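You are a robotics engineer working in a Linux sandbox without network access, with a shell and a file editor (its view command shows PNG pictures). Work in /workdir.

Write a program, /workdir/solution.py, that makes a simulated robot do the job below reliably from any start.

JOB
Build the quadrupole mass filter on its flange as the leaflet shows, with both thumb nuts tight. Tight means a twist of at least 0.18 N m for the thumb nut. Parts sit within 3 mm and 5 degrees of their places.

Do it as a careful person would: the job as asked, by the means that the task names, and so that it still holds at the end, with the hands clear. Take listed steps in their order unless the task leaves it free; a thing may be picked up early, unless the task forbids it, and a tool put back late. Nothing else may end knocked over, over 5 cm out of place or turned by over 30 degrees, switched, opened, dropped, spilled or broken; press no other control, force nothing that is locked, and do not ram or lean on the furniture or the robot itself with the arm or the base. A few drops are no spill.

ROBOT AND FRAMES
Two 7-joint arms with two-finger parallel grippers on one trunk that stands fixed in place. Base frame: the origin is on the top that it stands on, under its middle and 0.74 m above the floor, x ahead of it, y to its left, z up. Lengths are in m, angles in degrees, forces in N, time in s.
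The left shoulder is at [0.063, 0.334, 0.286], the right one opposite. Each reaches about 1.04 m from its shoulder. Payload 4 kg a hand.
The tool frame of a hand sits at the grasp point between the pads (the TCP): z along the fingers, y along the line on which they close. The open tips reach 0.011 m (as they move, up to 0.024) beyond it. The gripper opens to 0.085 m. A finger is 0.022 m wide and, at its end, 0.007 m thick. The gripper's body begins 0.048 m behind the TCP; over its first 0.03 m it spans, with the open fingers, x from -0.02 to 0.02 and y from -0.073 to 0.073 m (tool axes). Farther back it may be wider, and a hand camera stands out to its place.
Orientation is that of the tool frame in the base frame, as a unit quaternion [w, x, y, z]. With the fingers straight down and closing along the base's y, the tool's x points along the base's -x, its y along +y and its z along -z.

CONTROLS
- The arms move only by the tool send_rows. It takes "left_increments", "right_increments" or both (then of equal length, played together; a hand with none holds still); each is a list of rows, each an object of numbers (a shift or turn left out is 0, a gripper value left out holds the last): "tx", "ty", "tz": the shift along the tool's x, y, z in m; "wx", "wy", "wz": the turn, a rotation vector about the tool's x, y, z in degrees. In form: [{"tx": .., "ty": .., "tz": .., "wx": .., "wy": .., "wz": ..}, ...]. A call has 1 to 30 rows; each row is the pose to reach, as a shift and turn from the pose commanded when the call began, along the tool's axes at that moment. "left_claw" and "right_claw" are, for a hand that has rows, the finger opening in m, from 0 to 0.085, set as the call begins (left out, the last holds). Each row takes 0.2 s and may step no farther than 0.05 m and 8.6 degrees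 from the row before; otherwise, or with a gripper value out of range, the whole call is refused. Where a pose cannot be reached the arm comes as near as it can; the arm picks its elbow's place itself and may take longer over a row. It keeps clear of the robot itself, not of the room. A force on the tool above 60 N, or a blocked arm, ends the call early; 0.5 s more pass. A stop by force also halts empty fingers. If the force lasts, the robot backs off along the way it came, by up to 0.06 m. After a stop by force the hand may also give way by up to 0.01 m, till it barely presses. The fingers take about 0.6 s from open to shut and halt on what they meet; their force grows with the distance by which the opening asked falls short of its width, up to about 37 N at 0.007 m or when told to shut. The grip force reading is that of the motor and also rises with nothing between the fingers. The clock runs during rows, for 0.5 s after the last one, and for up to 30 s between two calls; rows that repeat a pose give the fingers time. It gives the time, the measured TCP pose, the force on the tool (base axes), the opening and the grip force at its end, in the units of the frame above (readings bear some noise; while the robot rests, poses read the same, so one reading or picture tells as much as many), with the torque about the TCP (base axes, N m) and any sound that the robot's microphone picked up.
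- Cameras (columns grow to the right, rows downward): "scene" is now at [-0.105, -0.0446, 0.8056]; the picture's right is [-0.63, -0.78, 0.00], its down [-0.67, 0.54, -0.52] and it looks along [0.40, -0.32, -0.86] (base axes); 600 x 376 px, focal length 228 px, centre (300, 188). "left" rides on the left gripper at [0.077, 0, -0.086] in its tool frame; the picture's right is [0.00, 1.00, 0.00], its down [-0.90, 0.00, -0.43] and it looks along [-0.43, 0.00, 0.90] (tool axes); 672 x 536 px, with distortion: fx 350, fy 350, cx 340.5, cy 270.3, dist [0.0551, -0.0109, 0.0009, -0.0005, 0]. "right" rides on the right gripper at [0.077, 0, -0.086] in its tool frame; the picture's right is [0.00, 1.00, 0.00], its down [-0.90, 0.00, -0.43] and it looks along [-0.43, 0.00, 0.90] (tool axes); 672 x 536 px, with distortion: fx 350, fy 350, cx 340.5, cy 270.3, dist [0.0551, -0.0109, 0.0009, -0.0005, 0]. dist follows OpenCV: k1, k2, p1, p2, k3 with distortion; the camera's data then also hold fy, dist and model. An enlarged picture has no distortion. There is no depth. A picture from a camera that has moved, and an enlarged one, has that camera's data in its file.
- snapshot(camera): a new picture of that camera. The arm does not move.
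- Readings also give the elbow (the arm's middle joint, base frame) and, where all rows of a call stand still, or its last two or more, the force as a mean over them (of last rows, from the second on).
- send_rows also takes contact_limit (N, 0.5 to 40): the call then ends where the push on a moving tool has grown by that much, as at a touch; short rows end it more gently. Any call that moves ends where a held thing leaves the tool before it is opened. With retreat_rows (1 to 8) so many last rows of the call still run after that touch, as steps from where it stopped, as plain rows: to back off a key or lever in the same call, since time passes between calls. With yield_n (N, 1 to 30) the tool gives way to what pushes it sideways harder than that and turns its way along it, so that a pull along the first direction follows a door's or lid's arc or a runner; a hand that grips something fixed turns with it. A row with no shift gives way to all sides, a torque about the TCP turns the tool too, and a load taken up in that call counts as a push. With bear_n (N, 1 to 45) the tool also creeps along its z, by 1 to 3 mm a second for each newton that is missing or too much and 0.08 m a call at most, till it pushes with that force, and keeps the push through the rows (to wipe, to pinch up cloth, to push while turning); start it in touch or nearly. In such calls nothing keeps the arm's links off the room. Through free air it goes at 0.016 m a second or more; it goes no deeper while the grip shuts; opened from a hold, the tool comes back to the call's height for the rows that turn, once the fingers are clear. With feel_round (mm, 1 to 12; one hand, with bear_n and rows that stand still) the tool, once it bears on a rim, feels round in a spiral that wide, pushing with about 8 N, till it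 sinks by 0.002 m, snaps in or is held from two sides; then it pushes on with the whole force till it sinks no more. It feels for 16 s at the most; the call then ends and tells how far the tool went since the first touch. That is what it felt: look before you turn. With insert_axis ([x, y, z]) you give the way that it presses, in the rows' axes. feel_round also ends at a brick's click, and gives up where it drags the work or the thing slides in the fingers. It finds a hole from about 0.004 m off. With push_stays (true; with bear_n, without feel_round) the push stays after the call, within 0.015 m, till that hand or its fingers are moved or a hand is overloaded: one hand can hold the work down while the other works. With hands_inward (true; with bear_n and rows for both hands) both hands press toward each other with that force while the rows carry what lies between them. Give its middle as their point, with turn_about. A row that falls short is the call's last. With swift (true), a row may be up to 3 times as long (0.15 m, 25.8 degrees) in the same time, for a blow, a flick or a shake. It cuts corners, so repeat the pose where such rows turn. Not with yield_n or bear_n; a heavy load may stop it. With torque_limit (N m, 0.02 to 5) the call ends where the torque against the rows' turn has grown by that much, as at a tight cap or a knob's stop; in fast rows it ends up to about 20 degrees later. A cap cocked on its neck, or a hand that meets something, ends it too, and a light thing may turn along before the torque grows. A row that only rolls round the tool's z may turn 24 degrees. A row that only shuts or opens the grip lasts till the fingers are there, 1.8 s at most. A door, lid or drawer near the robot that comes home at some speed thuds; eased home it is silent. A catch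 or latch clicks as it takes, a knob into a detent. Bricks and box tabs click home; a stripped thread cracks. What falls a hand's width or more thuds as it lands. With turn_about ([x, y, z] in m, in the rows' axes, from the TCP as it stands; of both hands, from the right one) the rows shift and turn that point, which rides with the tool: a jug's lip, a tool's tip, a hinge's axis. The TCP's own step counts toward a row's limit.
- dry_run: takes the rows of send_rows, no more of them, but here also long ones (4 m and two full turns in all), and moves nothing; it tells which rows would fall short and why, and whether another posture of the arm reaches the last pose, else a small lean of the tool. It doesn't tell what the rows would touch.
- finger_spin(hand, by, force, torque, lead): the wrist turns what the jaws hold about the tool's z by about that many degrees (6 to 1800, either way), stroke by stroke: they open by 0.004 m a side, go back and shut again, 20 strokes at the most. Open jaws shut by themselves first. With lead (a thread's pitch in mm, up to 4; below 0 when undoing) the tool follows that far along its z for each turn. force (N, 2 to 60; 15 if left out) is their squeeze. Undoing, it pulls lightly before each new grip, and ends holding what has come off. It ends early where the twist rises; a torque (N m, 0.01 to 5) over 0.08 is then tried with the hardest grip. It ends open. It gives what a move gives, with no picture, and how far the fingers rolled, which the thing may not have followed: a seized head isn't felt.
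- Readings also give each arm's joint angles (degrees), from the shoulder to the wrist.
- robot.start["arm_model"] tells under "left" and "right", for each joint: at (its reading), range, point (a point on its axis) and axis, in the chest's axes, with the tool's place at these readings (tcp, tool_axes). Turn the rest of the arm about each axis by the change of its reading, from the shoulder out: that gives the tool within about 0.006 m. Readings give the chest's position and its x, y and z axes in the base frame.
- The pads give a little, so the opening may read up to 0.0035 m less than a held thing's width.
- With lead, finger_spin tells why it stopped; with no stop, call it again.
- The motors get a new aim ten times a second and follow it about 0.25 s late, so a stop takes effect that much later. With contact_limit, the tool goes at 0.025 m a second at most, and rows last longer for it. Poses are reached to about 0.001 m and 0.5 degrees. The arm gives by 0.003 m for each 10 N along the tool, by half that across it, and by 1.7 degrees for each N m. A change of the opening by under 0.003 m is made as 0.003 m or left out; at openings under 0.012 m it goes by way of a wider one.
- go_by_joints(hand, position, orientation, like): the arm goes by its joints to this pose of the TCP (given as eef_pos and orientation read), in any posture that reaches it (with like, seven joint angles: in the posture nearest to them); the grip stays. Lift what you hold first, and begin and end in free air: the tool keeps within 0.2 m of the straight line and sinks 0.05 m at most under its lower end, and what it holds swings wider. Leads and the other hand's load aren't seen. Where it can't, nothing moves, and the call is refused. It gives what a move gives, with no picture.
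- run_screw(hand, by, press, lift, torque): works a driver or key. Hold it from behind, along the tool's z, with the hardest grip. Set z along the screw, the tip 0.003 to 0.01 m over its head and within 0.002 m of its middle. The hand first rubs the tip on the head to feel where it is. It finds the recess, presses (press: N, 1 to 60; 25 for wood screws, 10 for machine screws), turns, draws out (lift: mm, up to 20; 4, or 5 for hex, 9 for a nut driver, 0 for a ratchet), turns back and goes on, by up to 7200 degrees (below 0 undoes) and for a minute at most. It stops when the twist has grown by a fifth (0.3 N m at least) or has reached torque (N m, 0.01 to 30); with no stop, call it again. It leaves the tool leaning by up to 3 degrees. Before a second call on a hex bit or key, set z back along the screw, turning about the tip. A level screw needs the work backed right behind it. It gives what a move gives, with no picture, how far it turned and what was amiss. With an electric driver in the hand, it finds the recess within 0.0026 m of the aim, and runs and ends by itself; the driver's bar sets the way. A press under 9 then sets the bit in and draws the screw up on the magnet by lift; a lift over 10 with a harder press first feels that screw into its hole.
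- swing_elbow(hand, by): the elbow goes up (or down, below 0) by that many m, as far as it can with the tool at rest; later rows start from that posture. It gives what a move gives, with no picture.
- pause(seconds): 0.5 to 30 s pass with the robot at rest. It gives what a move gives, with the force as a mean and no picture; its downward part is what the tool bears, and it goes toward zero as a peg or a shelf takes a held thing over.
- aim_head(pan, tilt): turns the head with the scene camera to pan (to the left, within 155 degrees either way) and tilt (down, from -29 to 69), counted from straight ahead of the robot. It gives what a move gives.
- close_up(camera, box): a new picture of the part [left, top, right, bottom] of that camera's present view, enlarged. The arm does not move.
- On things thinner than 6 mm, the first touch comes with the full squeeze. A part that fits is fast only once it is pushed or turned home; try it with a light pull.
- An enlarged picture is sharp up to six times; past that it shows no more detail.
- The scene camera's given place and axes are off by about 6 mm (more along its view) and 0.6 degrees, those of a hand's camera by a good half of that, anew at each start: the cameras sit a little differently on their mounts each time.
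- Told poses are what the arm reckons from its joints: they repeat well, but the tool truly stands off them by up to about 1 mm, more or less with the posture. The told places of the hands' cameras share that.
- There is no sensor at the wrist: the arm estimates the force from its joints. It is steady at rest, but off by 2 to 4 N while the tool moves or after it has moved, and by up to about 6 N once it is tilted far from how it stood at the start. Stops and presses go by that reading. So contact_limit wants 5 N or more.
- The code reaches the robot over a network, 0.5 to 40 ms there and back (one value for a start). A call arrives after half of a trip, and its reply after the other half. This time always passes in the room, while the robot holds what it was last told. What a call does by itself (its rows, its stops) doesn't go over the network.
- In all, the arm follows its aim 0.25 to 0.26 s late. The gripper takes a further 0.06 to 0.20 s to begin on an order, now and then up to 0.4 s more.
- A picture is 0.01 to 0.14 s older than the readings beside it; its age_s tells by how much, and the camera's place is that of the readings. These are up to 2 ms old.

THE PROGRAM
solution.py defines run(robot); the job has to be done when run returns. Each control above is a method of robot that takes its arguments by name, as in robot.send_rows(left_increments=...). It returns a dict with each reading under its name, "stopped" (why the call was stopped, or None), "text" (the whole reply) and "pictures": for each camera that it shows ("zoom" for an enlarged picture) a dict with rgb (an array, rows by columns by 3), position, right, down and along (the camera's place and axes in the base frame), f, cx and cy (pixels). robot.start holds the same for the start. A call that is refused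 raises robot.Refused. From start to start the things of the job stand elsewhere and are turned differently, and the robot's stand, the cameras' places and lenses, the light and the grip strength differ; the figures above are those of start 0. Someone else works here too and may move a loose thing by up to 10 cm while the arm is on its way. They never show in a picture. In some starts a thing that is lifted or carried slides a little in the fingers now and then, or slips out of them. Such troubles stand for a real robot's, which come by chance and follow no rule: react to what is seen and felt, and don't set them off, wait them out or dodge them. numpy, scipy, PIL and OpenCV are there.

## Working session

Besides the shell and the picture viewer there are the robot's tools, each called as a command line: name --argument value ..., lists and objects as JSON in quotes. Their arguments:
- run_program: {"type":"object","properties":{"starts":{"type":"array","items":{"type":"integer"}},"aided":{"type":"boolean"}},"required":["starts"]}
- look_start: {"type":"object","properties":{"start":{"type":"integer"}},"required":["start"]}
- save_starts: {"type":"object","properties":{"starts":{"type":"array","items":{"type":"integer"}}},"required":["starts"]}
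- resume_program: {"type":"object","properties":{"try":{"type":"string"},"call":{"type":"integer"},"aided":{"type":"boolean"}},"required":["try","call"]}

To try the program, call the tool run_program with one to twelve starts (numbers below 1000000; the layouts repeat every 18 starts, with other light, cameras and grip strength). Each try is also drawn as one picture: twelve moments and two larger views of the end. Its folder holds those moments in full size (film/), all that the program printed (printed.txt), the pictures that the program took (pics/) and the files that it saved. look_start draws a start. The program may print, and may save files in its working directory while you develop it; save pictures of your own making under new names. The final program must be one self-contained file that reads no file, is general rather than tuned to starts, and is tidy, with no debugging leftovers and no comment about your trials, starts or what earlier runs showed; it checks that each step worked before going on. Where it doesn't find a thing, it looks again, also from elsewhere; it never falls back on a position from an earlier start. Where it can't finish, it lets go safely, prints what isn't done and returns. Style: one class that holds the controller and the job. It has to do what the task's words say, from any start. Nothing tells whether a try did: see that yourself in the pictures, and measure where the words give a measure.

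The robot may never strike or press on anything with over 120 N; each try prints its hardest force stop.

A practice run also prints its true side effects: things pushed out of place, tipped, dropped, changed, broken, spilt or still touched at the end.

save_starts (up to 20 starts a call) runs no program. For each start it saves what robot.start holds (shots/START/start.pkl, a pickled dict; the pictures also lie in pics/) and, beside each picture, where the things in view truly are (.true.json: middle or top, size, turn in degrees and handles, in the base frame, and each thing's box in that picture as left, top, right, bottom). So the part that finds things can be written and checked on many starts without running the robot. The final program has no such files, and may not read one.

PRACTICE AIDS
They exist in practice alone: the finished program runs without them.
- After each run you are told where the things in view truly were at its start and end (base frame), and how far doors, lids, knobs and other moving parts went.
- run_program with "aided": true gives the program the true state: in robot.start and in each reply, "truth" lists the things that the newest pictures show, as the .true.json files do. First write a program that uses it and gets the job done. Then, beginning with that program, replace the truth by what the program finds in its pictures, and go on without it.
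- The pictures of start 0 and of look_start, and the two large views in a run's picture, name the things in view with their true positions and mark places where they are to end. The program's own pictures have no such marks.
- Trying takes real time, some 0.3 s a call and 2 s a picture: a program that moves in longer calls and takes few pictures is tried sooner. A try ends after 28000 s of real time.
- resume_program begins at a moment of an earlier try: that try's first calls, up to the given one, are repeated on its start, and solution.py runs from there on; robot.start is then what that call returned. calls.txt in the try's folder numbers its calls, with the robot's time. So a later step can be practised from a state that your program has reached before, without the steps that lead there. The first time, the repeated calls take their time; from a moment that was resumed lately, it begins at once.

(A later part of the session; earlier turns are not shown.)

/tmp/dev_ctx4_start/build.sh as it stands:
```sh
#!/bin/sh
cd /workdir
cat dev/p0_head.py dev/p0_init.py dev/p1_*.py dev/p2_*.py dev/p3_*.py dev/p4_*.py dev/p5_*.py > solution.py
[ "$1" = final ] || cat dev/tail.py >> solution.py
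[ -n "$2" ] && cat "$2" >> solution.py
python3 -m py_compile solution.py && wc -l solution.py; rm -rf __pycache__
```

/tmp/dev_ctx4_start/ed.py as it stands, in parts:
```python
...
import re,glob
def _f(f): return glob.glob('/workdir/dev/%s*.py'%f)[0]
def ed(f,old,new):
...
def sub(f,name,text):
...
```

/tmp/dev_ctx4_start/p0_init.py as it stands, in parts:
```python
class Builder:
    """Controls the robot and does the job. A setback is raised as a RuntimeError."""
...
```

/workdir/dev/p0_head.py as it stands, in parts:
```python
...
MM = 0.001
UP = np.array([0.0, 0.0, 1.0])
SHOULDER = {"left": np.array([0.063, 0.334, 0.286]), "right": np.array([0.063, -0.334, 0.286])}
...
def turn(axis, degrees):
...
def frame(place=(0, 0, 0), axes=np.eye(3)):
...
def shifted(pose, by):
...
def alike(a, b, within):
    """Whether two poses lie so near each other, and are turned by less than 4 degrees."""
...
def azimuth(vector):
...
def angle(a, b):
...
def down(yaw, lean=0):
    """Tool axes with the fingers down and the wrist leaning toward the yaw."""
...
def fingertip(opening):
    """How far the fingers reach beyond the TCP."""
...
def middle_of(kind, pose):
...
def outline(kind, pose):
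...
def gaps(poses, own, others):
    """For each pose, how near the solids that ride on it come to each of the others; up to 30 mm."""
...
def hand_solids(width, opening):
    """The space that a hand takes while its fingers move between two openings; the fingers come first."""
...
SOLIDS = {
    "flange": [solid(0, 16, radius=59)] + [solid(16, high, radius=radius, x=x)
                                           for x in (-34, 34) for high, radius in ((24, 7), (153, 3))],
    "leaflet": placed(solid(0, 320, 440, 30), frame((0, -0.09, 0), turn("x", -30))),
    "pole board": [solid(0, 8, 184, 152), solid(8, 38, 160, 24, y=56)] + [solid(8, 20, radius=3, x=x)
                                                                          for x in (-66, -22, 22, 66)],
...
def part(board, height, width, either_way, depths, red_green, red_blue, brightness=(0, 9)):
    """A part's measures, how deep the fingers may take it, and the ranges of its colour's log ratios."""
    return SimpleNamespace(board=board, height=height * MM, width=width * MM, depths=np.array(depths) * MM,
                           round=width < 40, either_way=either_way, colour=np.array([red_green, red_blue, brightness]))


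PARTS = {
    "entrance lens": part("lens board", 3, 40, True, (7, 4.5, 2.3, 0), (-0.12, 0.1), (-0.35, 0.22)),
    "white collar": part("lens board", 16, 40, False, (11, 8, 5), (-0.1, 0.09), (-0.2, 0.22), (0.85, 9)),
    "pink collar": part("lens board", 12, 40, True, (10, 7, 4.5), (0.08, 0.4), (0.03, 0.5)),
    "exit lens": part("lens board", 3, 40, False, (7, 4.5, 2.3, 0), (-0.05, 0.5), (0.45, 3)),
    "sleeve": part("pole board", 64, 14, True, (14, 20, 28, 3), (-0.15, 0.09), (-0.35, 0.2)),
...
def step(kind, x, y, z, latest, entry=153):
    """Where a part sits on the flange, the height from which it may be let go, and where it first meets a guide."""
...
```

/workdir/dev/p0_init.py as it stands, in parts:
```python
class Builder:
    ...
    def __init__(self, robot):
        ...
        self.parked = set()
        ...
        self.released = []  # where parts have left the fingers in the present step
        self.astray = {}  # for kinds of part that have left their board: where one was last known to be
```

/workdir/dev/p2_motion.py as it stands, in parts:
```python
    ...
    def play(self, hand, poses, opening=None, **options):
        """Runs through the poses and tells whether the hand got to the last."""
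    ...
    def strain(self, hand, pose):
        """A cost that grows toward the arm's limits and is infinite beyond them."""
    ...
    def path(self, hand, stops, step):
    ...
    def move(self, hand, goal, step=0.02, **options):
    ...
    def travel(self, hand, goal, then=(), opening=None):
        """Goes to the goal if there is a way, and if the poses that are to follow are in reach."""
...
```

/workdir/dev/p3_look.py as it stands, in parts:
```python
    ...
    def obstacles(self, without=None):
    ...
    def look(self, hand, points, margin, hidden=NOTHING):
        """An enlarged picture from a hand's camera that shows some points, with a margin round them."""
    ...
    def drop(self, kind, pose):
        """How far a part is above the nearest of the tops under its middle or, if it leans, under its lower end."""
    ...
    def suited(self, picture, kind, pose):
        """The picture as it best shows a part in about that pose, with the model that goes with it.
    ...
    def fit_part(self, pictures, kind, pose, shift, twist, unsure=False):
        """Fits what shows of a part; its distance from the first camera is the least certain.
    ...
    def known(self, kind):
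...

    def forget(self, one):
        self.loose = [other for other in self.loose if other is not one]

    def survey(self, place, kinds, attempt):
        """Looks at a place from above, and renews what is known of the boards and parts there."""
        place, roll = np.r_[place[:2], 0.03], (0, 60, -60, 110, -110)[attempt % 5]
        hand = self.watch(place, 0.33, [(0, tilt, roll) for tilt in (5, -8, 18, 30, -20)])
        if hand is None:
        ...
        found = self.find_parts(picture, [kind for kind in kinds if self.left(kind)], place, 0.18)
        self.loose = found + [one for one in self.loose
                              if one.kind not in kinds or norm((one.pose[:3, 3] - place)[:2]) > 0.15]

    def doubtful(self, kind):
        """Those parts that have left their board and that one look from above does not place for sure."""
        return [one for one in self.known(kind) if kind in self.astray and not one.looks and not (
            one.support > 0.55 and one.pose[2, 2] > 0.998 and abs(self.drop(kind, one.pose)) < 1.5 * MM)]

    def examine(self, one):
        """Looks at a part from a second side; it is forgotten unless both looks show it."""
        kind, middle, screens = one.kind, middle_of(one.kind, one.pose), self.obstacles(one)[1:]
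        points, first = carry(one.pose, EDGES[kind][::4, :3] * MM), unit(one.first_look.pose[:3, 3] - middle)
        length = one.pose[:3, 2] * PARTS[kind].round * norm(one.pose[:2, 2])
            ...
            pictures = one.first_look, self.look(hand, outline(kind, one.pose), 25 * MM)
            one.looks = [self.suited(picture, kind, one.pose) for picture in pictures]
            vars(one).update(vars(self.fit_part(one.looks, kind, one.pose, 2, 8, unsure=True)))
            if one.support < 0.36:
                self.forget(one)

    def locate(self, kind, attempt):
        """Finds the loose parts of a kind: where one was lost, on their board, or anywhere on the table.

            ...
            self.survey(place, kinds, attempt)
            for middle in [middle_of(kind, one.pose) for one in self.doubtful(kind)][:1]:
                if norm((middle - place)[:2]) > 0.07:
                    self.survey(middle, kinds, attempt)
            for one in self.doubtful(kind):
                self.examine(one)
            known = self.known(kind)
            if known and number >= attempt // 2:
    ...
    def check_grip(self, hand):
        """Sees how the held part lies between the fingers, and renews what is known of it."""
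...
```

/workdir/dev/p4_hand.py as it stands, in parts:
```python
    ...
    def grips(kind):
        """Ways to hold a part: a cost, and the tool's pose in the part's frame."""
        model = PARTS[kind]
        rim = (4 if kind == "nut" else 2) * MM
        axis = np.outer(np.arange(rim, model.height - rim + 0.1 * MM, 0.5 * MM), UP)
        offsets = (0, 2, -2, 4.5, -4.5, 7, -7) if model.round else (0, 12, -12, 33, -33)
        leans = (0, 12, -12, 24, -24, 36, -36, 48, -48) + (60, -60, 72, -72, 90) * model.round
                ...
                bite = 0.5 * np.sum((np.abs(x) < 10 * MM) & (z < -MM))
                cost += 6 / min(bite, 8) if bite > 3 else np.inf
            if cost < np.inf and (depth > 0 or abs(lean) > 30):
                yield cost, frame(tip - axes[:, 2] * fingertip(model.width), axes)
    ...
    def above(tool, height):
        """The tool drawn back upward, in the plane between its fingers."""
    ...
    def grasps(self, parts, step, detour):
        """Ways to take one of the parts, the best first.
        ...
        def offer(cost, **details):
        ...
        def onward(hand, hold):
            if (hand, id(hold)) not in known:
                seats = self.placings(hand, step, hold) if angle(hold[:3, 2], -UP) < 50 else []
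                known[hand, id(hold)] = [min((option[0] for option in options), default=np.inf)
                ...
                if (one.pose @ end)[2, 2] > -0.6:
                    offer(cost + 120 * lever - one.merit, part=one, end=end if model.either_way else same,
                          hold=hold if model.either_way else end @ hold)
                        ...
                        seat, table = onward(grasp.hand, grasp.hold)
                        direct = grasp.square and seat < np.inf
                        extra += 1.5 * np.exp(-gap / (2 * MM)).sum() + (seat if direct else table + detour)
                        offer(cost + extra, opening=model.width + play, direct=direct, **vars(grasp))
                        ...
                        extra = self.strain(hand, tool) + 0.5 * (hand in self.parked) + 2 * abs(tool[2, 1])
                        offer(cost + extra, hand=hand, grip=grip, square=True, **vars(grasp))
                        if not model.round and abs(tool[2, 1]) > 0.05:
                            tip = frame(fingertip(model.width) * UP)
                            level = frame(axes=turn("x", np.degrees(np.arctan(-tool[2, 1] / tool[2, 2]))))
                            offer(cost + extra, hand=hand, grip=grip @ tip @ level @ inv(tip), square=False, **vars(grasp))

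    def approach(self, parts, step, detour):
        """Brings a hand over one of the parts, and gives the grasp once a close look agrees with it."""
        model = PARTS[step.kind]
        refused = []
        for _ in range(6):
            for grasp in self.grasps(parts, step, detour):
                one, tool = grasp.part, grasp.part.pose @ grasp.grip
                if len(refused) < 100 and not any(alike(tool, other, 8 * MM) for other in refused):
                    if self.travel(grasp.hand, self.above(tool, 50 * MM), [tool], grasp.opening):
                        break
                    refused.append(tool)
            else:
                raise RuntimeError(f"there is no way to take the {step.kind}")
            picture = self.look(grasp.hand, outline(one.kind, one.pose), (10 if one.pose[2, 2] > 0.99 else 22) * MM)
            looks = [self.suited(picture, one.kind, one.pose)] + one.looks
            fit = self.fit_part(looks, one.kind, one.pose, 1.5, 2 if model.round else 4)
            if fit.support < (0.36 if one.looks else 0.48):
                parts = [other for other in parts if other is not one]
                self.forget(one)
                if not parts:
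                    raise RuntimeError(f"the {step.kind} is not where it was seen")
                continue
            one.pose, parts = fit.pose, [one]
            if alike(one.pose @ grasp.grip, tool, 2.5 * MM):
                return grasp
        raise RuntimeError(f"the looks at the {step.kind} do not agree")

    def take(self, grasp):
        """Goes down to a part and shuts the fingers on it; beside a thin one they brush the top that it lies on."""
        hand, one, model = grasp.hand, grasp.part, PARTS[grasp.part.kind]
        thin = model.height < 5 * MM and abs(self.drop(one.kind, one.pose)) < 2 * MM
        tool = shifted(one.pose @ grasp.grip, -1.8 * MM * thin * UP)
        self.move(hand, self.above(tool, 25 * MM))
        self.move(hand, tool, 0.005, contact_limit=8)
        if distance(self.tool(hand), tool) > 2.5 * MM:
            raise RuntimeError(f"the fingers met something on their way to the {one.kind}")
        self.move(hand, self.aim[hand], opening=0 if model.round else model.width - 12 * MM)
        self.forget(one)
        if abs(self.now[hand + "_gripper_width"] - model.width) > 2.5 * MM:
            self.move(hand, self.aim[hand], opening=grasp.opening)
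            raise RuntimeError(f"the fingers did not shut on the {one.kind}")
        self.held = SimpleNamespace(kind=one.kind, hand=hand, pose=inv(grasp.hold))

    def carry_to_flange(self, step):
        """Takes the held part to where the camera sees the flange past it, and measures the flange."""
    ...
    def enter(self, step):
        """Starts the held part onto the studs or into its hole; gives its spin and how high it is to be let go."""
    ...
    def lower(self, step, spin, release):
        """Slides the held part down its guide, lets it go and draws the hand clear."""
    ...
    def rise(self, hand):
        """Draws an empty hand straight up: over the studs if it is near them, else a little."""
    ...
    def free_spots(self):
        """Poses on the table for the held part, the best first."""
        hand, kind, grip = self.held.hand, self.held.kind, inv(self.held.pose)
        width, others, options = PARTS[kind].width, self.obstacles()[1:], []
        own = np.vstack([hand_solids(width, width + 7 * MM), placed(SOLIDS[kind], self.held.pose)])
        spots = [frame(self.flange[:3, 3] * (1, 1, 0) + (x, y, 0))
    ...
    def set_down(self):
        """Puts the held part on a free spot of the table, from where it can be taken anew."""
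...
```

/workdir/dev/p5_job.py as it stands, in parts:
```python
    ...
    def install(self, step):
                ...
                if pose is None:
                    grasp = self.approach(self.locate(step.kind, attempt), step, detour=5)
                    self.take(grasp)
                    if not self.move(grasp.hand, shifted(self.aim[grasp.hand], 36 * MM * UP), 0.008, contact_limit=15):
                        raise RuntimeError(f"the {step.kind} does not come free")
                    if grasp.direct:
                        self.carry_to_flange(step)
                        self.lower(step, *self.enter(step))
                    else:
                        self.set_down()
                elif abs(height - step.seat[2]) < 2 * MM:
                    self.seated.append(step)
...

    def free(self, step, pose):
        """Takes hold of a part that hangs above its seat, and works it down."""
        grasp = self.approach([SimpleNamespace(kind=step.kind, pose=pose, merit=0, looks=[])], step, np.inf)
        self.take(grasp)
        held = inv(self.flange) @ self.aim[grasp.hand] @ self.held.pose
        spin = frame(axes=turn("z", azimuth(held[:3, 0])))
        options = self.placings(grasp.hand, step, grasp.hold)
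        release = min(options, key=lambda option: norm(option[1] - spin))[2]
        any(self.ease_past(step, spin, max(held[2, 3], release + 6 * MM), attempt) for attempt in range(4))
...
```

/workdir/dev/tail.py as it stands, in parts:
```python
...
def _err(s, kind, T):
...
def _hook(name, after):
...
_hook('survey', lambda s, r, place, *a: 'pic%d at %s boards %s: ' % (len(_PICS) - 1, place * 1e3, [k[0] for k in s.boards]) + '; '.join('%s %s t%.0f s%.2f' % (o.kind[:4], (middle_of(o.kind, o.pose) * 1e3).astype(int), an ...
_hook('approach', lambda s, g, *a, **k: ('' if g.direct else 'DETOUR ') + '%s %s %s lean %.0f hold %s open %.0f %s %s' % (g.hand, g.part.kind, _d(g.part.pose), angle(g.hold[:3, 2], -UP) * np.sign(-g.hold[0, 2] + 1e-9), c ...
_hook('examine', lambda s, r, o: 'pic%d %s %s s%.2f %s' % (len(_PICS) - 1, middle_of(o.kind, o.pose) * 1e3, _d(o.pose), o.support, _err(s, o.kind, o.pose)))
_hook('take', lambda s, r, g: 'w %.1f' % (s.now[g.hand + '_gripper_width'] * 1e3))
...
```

```bash
cd /workdir; cat > /tmp/e4.py <<'EOF'
import sys; sys.path.insert(0,'/workdir/dev')
from ed import ed, sub
sub('p3','forget','''
    def forget(self, one):
        """Strikes a loose part from what is known, along with any earlier sighting of it."""
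        middle = middle_of(one.kind, one.pose)
        self.loose = [other for other in self.loose
                      if other.kind != one.kind or norm(middle_of(other.kind, other.pose) - middle) > 10 * MM]
''')
ed('p3','''        self.loose = found + [one for one in self.loose
                              if one.kind not in kinds or norm((one.pose[:3, 3] - place)[:2]) > 0.15]
''','''        self.loose = [one for one in self.loose if one.kind not in kinds or norm((one.pose[:3, 3] - place)[:2]) > 0.15]
        for one in found:
            self.forget(one)
            self.loose.append(one)
''')
sub('p3','doubtful','''
    def doubtful(self, kind):
        """Those parts of a kind that has gone astray that one look from above does not place for sure."""
        def plain(one):
            upright = one.pose[2, 2] > (0.9 if PARTS[kind].round else 0.999)
            return upright and PARTS[kind].either_way and abs(self.drop(kind, one.pose)) < 1.5 * MM

        return [one for one in self.known(kind) if kind in self.astray and not one.looks and not plain(one)]
''')
ed('p3','''            if one.support < 0.36:
                self.forget(one)
''','''            self.forget(one)
            if one.support > 0.44:
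                self.loose.append(one)
''')
ed('p3','''            one.looks = [self.suited(picture, kind, one.pose) for picture in pictures]
            vars(one).update(vars(self.fit_part(one.looks, kind, one.pose, 2, 8, unsure=True)))
            self.forget(one)
            if one.support > 0.44:
                self.loose.append(one)
''','''            looks = [self.suited(picture, kind, one.pose) for picture in pictures]
            self.forget(one)
            one = SimpleNamespace(kind=kind, looks=looks, **vars(self.fit_part(looks, kind, one.pose, 2, 8, unsure=True)))
            if one.support > 0.44:
                self.forget(one)
                self.loose.append(one)
''')
ed('p3','''            for one in self.doubtful(kind):
                self.examine(one)
''','''            for one in self.doubtful(kind)[::-1]:
                self.examine(one)
''')
ed('p3','''            for middle in [middle_of(kind, one.pose) for one in self.doubtful(kind)][:1]:
''','''            for middle in [middle_of(kind, one.pose) for one in self.doubtful(kind)[:1]]:
''')
# grips
ed('p4','''        """Ways to hold a part: a cost, and the tool's pose in the part's frame."""
''','''        """Ways to hold a part: a cost, and the tool's pose in the part's frame.

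        The lean of a long part is hard to make out if the camera sees it from its end.
        """
''')
ed('p4','''                cost += 6 / min(bite, 8) if bite > 3 else np.inf
''','''                cost += 6 / min(bite, 8) + 3 * (model.long and 20 < lean < 55) if bite > 3 else np.inf
''')
ed('p0_head','''round=width < 40, either_way=either_way, colour=np.array([red_green, red_blue, brightness]))''','''round=width < 40, long=height > 40, either_way=either_way,
                           colour=np.array([red_green, red_blue, brightness]))''')
ed('p4','''if angle(hold[:3, 2], -UP) < 50 else []''','''if angle(hold[:3, 2], -UP) < (75 if model.long else 50) else []''')
ed('p4','cost + 120 * lever','cost + 60 * lever')
ed('p4','''                        direct = grasp.square and seat < np.inf
''','''                        direct = seat < np.inf
''')
ed('p4','''                        offer(cost + extra, hand=hand, grip=grip, square=True, **vars(grasp))
                        if not model.round and abs(tool[2, 1]) > 0.05:
                            tip = frame(fingertip(model.width) * UP)
                            level = frame(axes=turn("x", np.degrees(np.arctan(-tool[2, 1] / tool[2, 2]))))
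                            offer(cost + extra, hand=hand, grip=grip @ tip @ level @ inv(tip), square=False, **vars(grasp))
''','''                        offer(cost + extra, hand=hand, grip=grip, **vars(grasp))
''')
sub('p4','approach','''
    def approach(self, parts, step, detour):
        """Brings a hand over one of the parts and gives the grasp, once a close look agrees with it.

        Gives None if there is no way to take any of them.
        """
        model, refused = PARTS[step.kind], list(self.missed)
        for _ in range(6):
            for grasp in self.grasps(parts, step, detour):
                one, tool = grasp.part, grasp.part.pose @ grasp.grip
                if len(refused) < 100 and not any(alike(tool, other, 8 * MM) for other in refused):
                    if self.travel(grasp.hand, self.above(tool, 50 * MM), [tool], grasp.opening):
                        break
                    refused.append(tool)
            else:
                return None
            picture = self.look(grasp.hand, outline(one.kind, one.pose), (10 if one.pose[2, 2] > 0.99 else 22) * MM)
            looks = [self.suited(picture, one.kind, one.pose)] + one.looks
            fit = self.fit_part(looks, one.kind, one.pose, 1.5, 2 if model.round else 4)
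            if fit.support > 0.48:
                one.pose = fit.pose
            elif not one.looks:
                parts = [other for other in parts if other is not one]
                self.forget(one)
                if not parts:
                    raise RuntimeError(f"the {step.kind} is not where it was seen")
                continue
            if alike(one.pose @ grasp.grip, tool, 2.5 * MM):
                return grasp
            parts = [one]
        raise RuntimeError(f"the looks at the {step.kind} do not agree")

    def drag(self, one):
        """Draws a part to where there is more room, with the shut fingers pressed on its top."""
        model, others, options = PARTS[one.kind], self.obstacles(one), []
        top = min(model.height / max(abs(one.pose[2, 2]), 0.01), model.width / max(norm(one.pose[:2, 2]), 0.01)) / 2
        touch = middle_of(one.kind, one.pose) + top * UP
        for bearing in range(0, 360, 20):
            way = 0.05 * turn("z", bearing)[:, 0]
            slid = [shifted(one.pose, share * way + 2 * MM * UP) for share in (0.2, 0.4, 0.7, 1)]
            room = gaps(slid, np.array(SOLIDS[one.kind]), others[1:]).min(1)
            outward = abs((touch + way - self.flange[:3, 3])[1] + 0.03)
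            for hand, yaw, lean in product(SHOULDER, range(0, 360, 45), (0, 25) * bool(room.min() > -MM)):
                tool = frame(touch, down(yaw, lean)) @ frame(-fingertip(0) * UP)
                cost = self.strain(hand, tool) + lean / 25 - 150 * room[-1] + 40 * max(outward - 0.06, 0)
                options.append((cost + self.dice.random(), hand, tool, way))
        for cost, hand, tool, way in sorted(options, key=lambda option: option[0]):
            stops = [shifted(tool, share * way) for share in np.linspace(0.1, 1, 10)]
            if cost < np.inf and gaps([tool] + stops, hand_solids(0, 0), others).min() > MM and self.travel(
                    hand, shifted(tool, 30 * MM * UP), stops, opening=0):
                self.move(hand, shifted(tool, -6 * MM * UP), 0.004, contact_limit=6)
                self.play(hand, [shifted(self.aim[hand], stop[:3, 3] - tool[:3, 3]) for stop in stops], bear_n=8)
                self.rise(hand)
                self.forget(one)
                self.astray[one.kind] = touch + way
                return
        raise RuntimeError(f"there is no way to take the {one.kind}")
''')
ed('p4','''        self.move(hand, self.above(tool, 25 * MM))
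        self.move(hand, tool, 0.005, contact_limit=8)
''','''        self.missed.append(tool)
        self.move(hand, self.above(tool, 25 * MM))
        self.move(hand, tool, 0.005, contact_limit=8)
''')
ed('p4','''        self.held = SimpleNamespace(kind=one.kind, hand=hand, pose=inv(grasp.hold))
''','''        self.held, self.missed = SimpleNamespace(kind=one.kind, hand=hand, pose=inv(grasp.hold)), []
''')
ed('p4','''        hand, kind, grip = self.held.hand, self.held.kind, inv(self.held.pose)
        for pose in self.free_spots()[:60]:
''','''        with suppress(RuntimeError):
            self.check_grip(self.held.hand)
        hand, kind, grip = self.held.hand, self.held.kind, inv(self.held.pose)
        for pose in self.free_spots()[:60]:
''')
ed('p0_init','''        self.astray = {}''','''        self.missed = []  # poses of the tool in which it has failed to take a part since it last held one
        self.astray = {}''')
ed('p5','''                    grasp = self.approach(self.locate(step.kind, attempt), step, detour=5)
                    self.take(grasp)
                    if not self.move(grasp.hand, shifted(self.aim[grasp.hand], 36 * MM * UP), 0.008, contact_limit=15):
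                        raise RuntimeError(f"the {step.kind} does not come free")
                    if grasp.direct:
                        self.carry_to_flange(step)
                        self.lower(step, *self.enter(step))
                    else:
                        self.set_down()
''','''                    self.fetch(step, self.locate(step.kind, attempt))
''')
ed('p5','''    def free(self, step, pose):
''','''    def fetch(self, step, parts):
        """Brings one of the parts to its seat or, if that cannot be done, to where it can be taken better."""
        grasp = self.approach(parts, step, detour=5) if len(self.missed) < 2 else None
        if grasp is None:
            self.missed = []
            self.drag(max(parts, key=lambda one: one.merit))
            return
        self.take(grasp)
        if not self.move(grasp.hand, shifted(self.aim[grasp.hand], 36 * MM * UP), 0.008, contact_limit=15):
            raise RuntimeError(f"the {step.kind} does not come free")
        if grasp.direct:
            self.carry_to_flange(step)
            self.lower(step, *self.enter(step))
        else:
            self.set_down()

    def free(self, step, pose):
''')
ed('p5','''step, np.inf)
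        self.take(grasp)
''','''step, np.inf)
        if grasp is None:
            self.missed = []
            raise RuntimeError(f"the {step.kind} hangs where it cannot be taken")
        self.take(grasp)
''')
s=open('/workdir/dev/tail.py').read()
def r(a,b):
    global s
    assert s.count(a)==1,a
    s=s.replace(a,b)
r("_hook('approach', lambda s, g, *a, **k: ('' if","_hook('approach', lambda s, g, *a, **k: 'NO WAY' if g is None else ('' if")
r("_hook('examine', lambda s, r, o: 'pic%d %s %s s%.2f %s' % (len(_PICS) - 1, middle_of(o.kind, o.pose) * 1e3, _d(o.pose), o.support, _err(s, o.kind, o.pose)))",
"""_hook('examine', lambda s, r, q: 'pic%d %s -> ' % (len(_PICS) - 1, middle_of(q.kind, q.pose) * 1e3) + ''.join('%s az%.0f t%.1f s%.2f %s' % (middle_of(o.kind, o.pose) * 1e3, azimuth(o.pose[:3, 2]), angle(o.pose[:3, 2], UP), o.support, _err(s, o.kind, o.pose)) for o in s.loose[-1:] if o.looks and o.looks[1].number == len(_PICS) - 1))
_hook('drag', lambda s, r, o: '%s -> %s' % (middle_of(o.kind, o.pose) * 1e3, s.astray[o.kind] * 1e3))""")
open('/workdir/dev/tail.py','w').write(s)
s=open('/workdir/dev/chaos.py').read()
s+='''_loc = Builder.locate
def _loc2(s, kind, attempt):
    if attempt >= 7: raise SystemError('enough')
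    return _loc(s, kind, attempt)
Builder.locate = _loc2
'''
open('/workdir/dev/chaos.py','w').write(s)
EOF
python3 /tmp/e4.py; rm -rf runs/*/pics; dev/build.sh dev dev/chaos.py
```

```text
1663 solution.py
```

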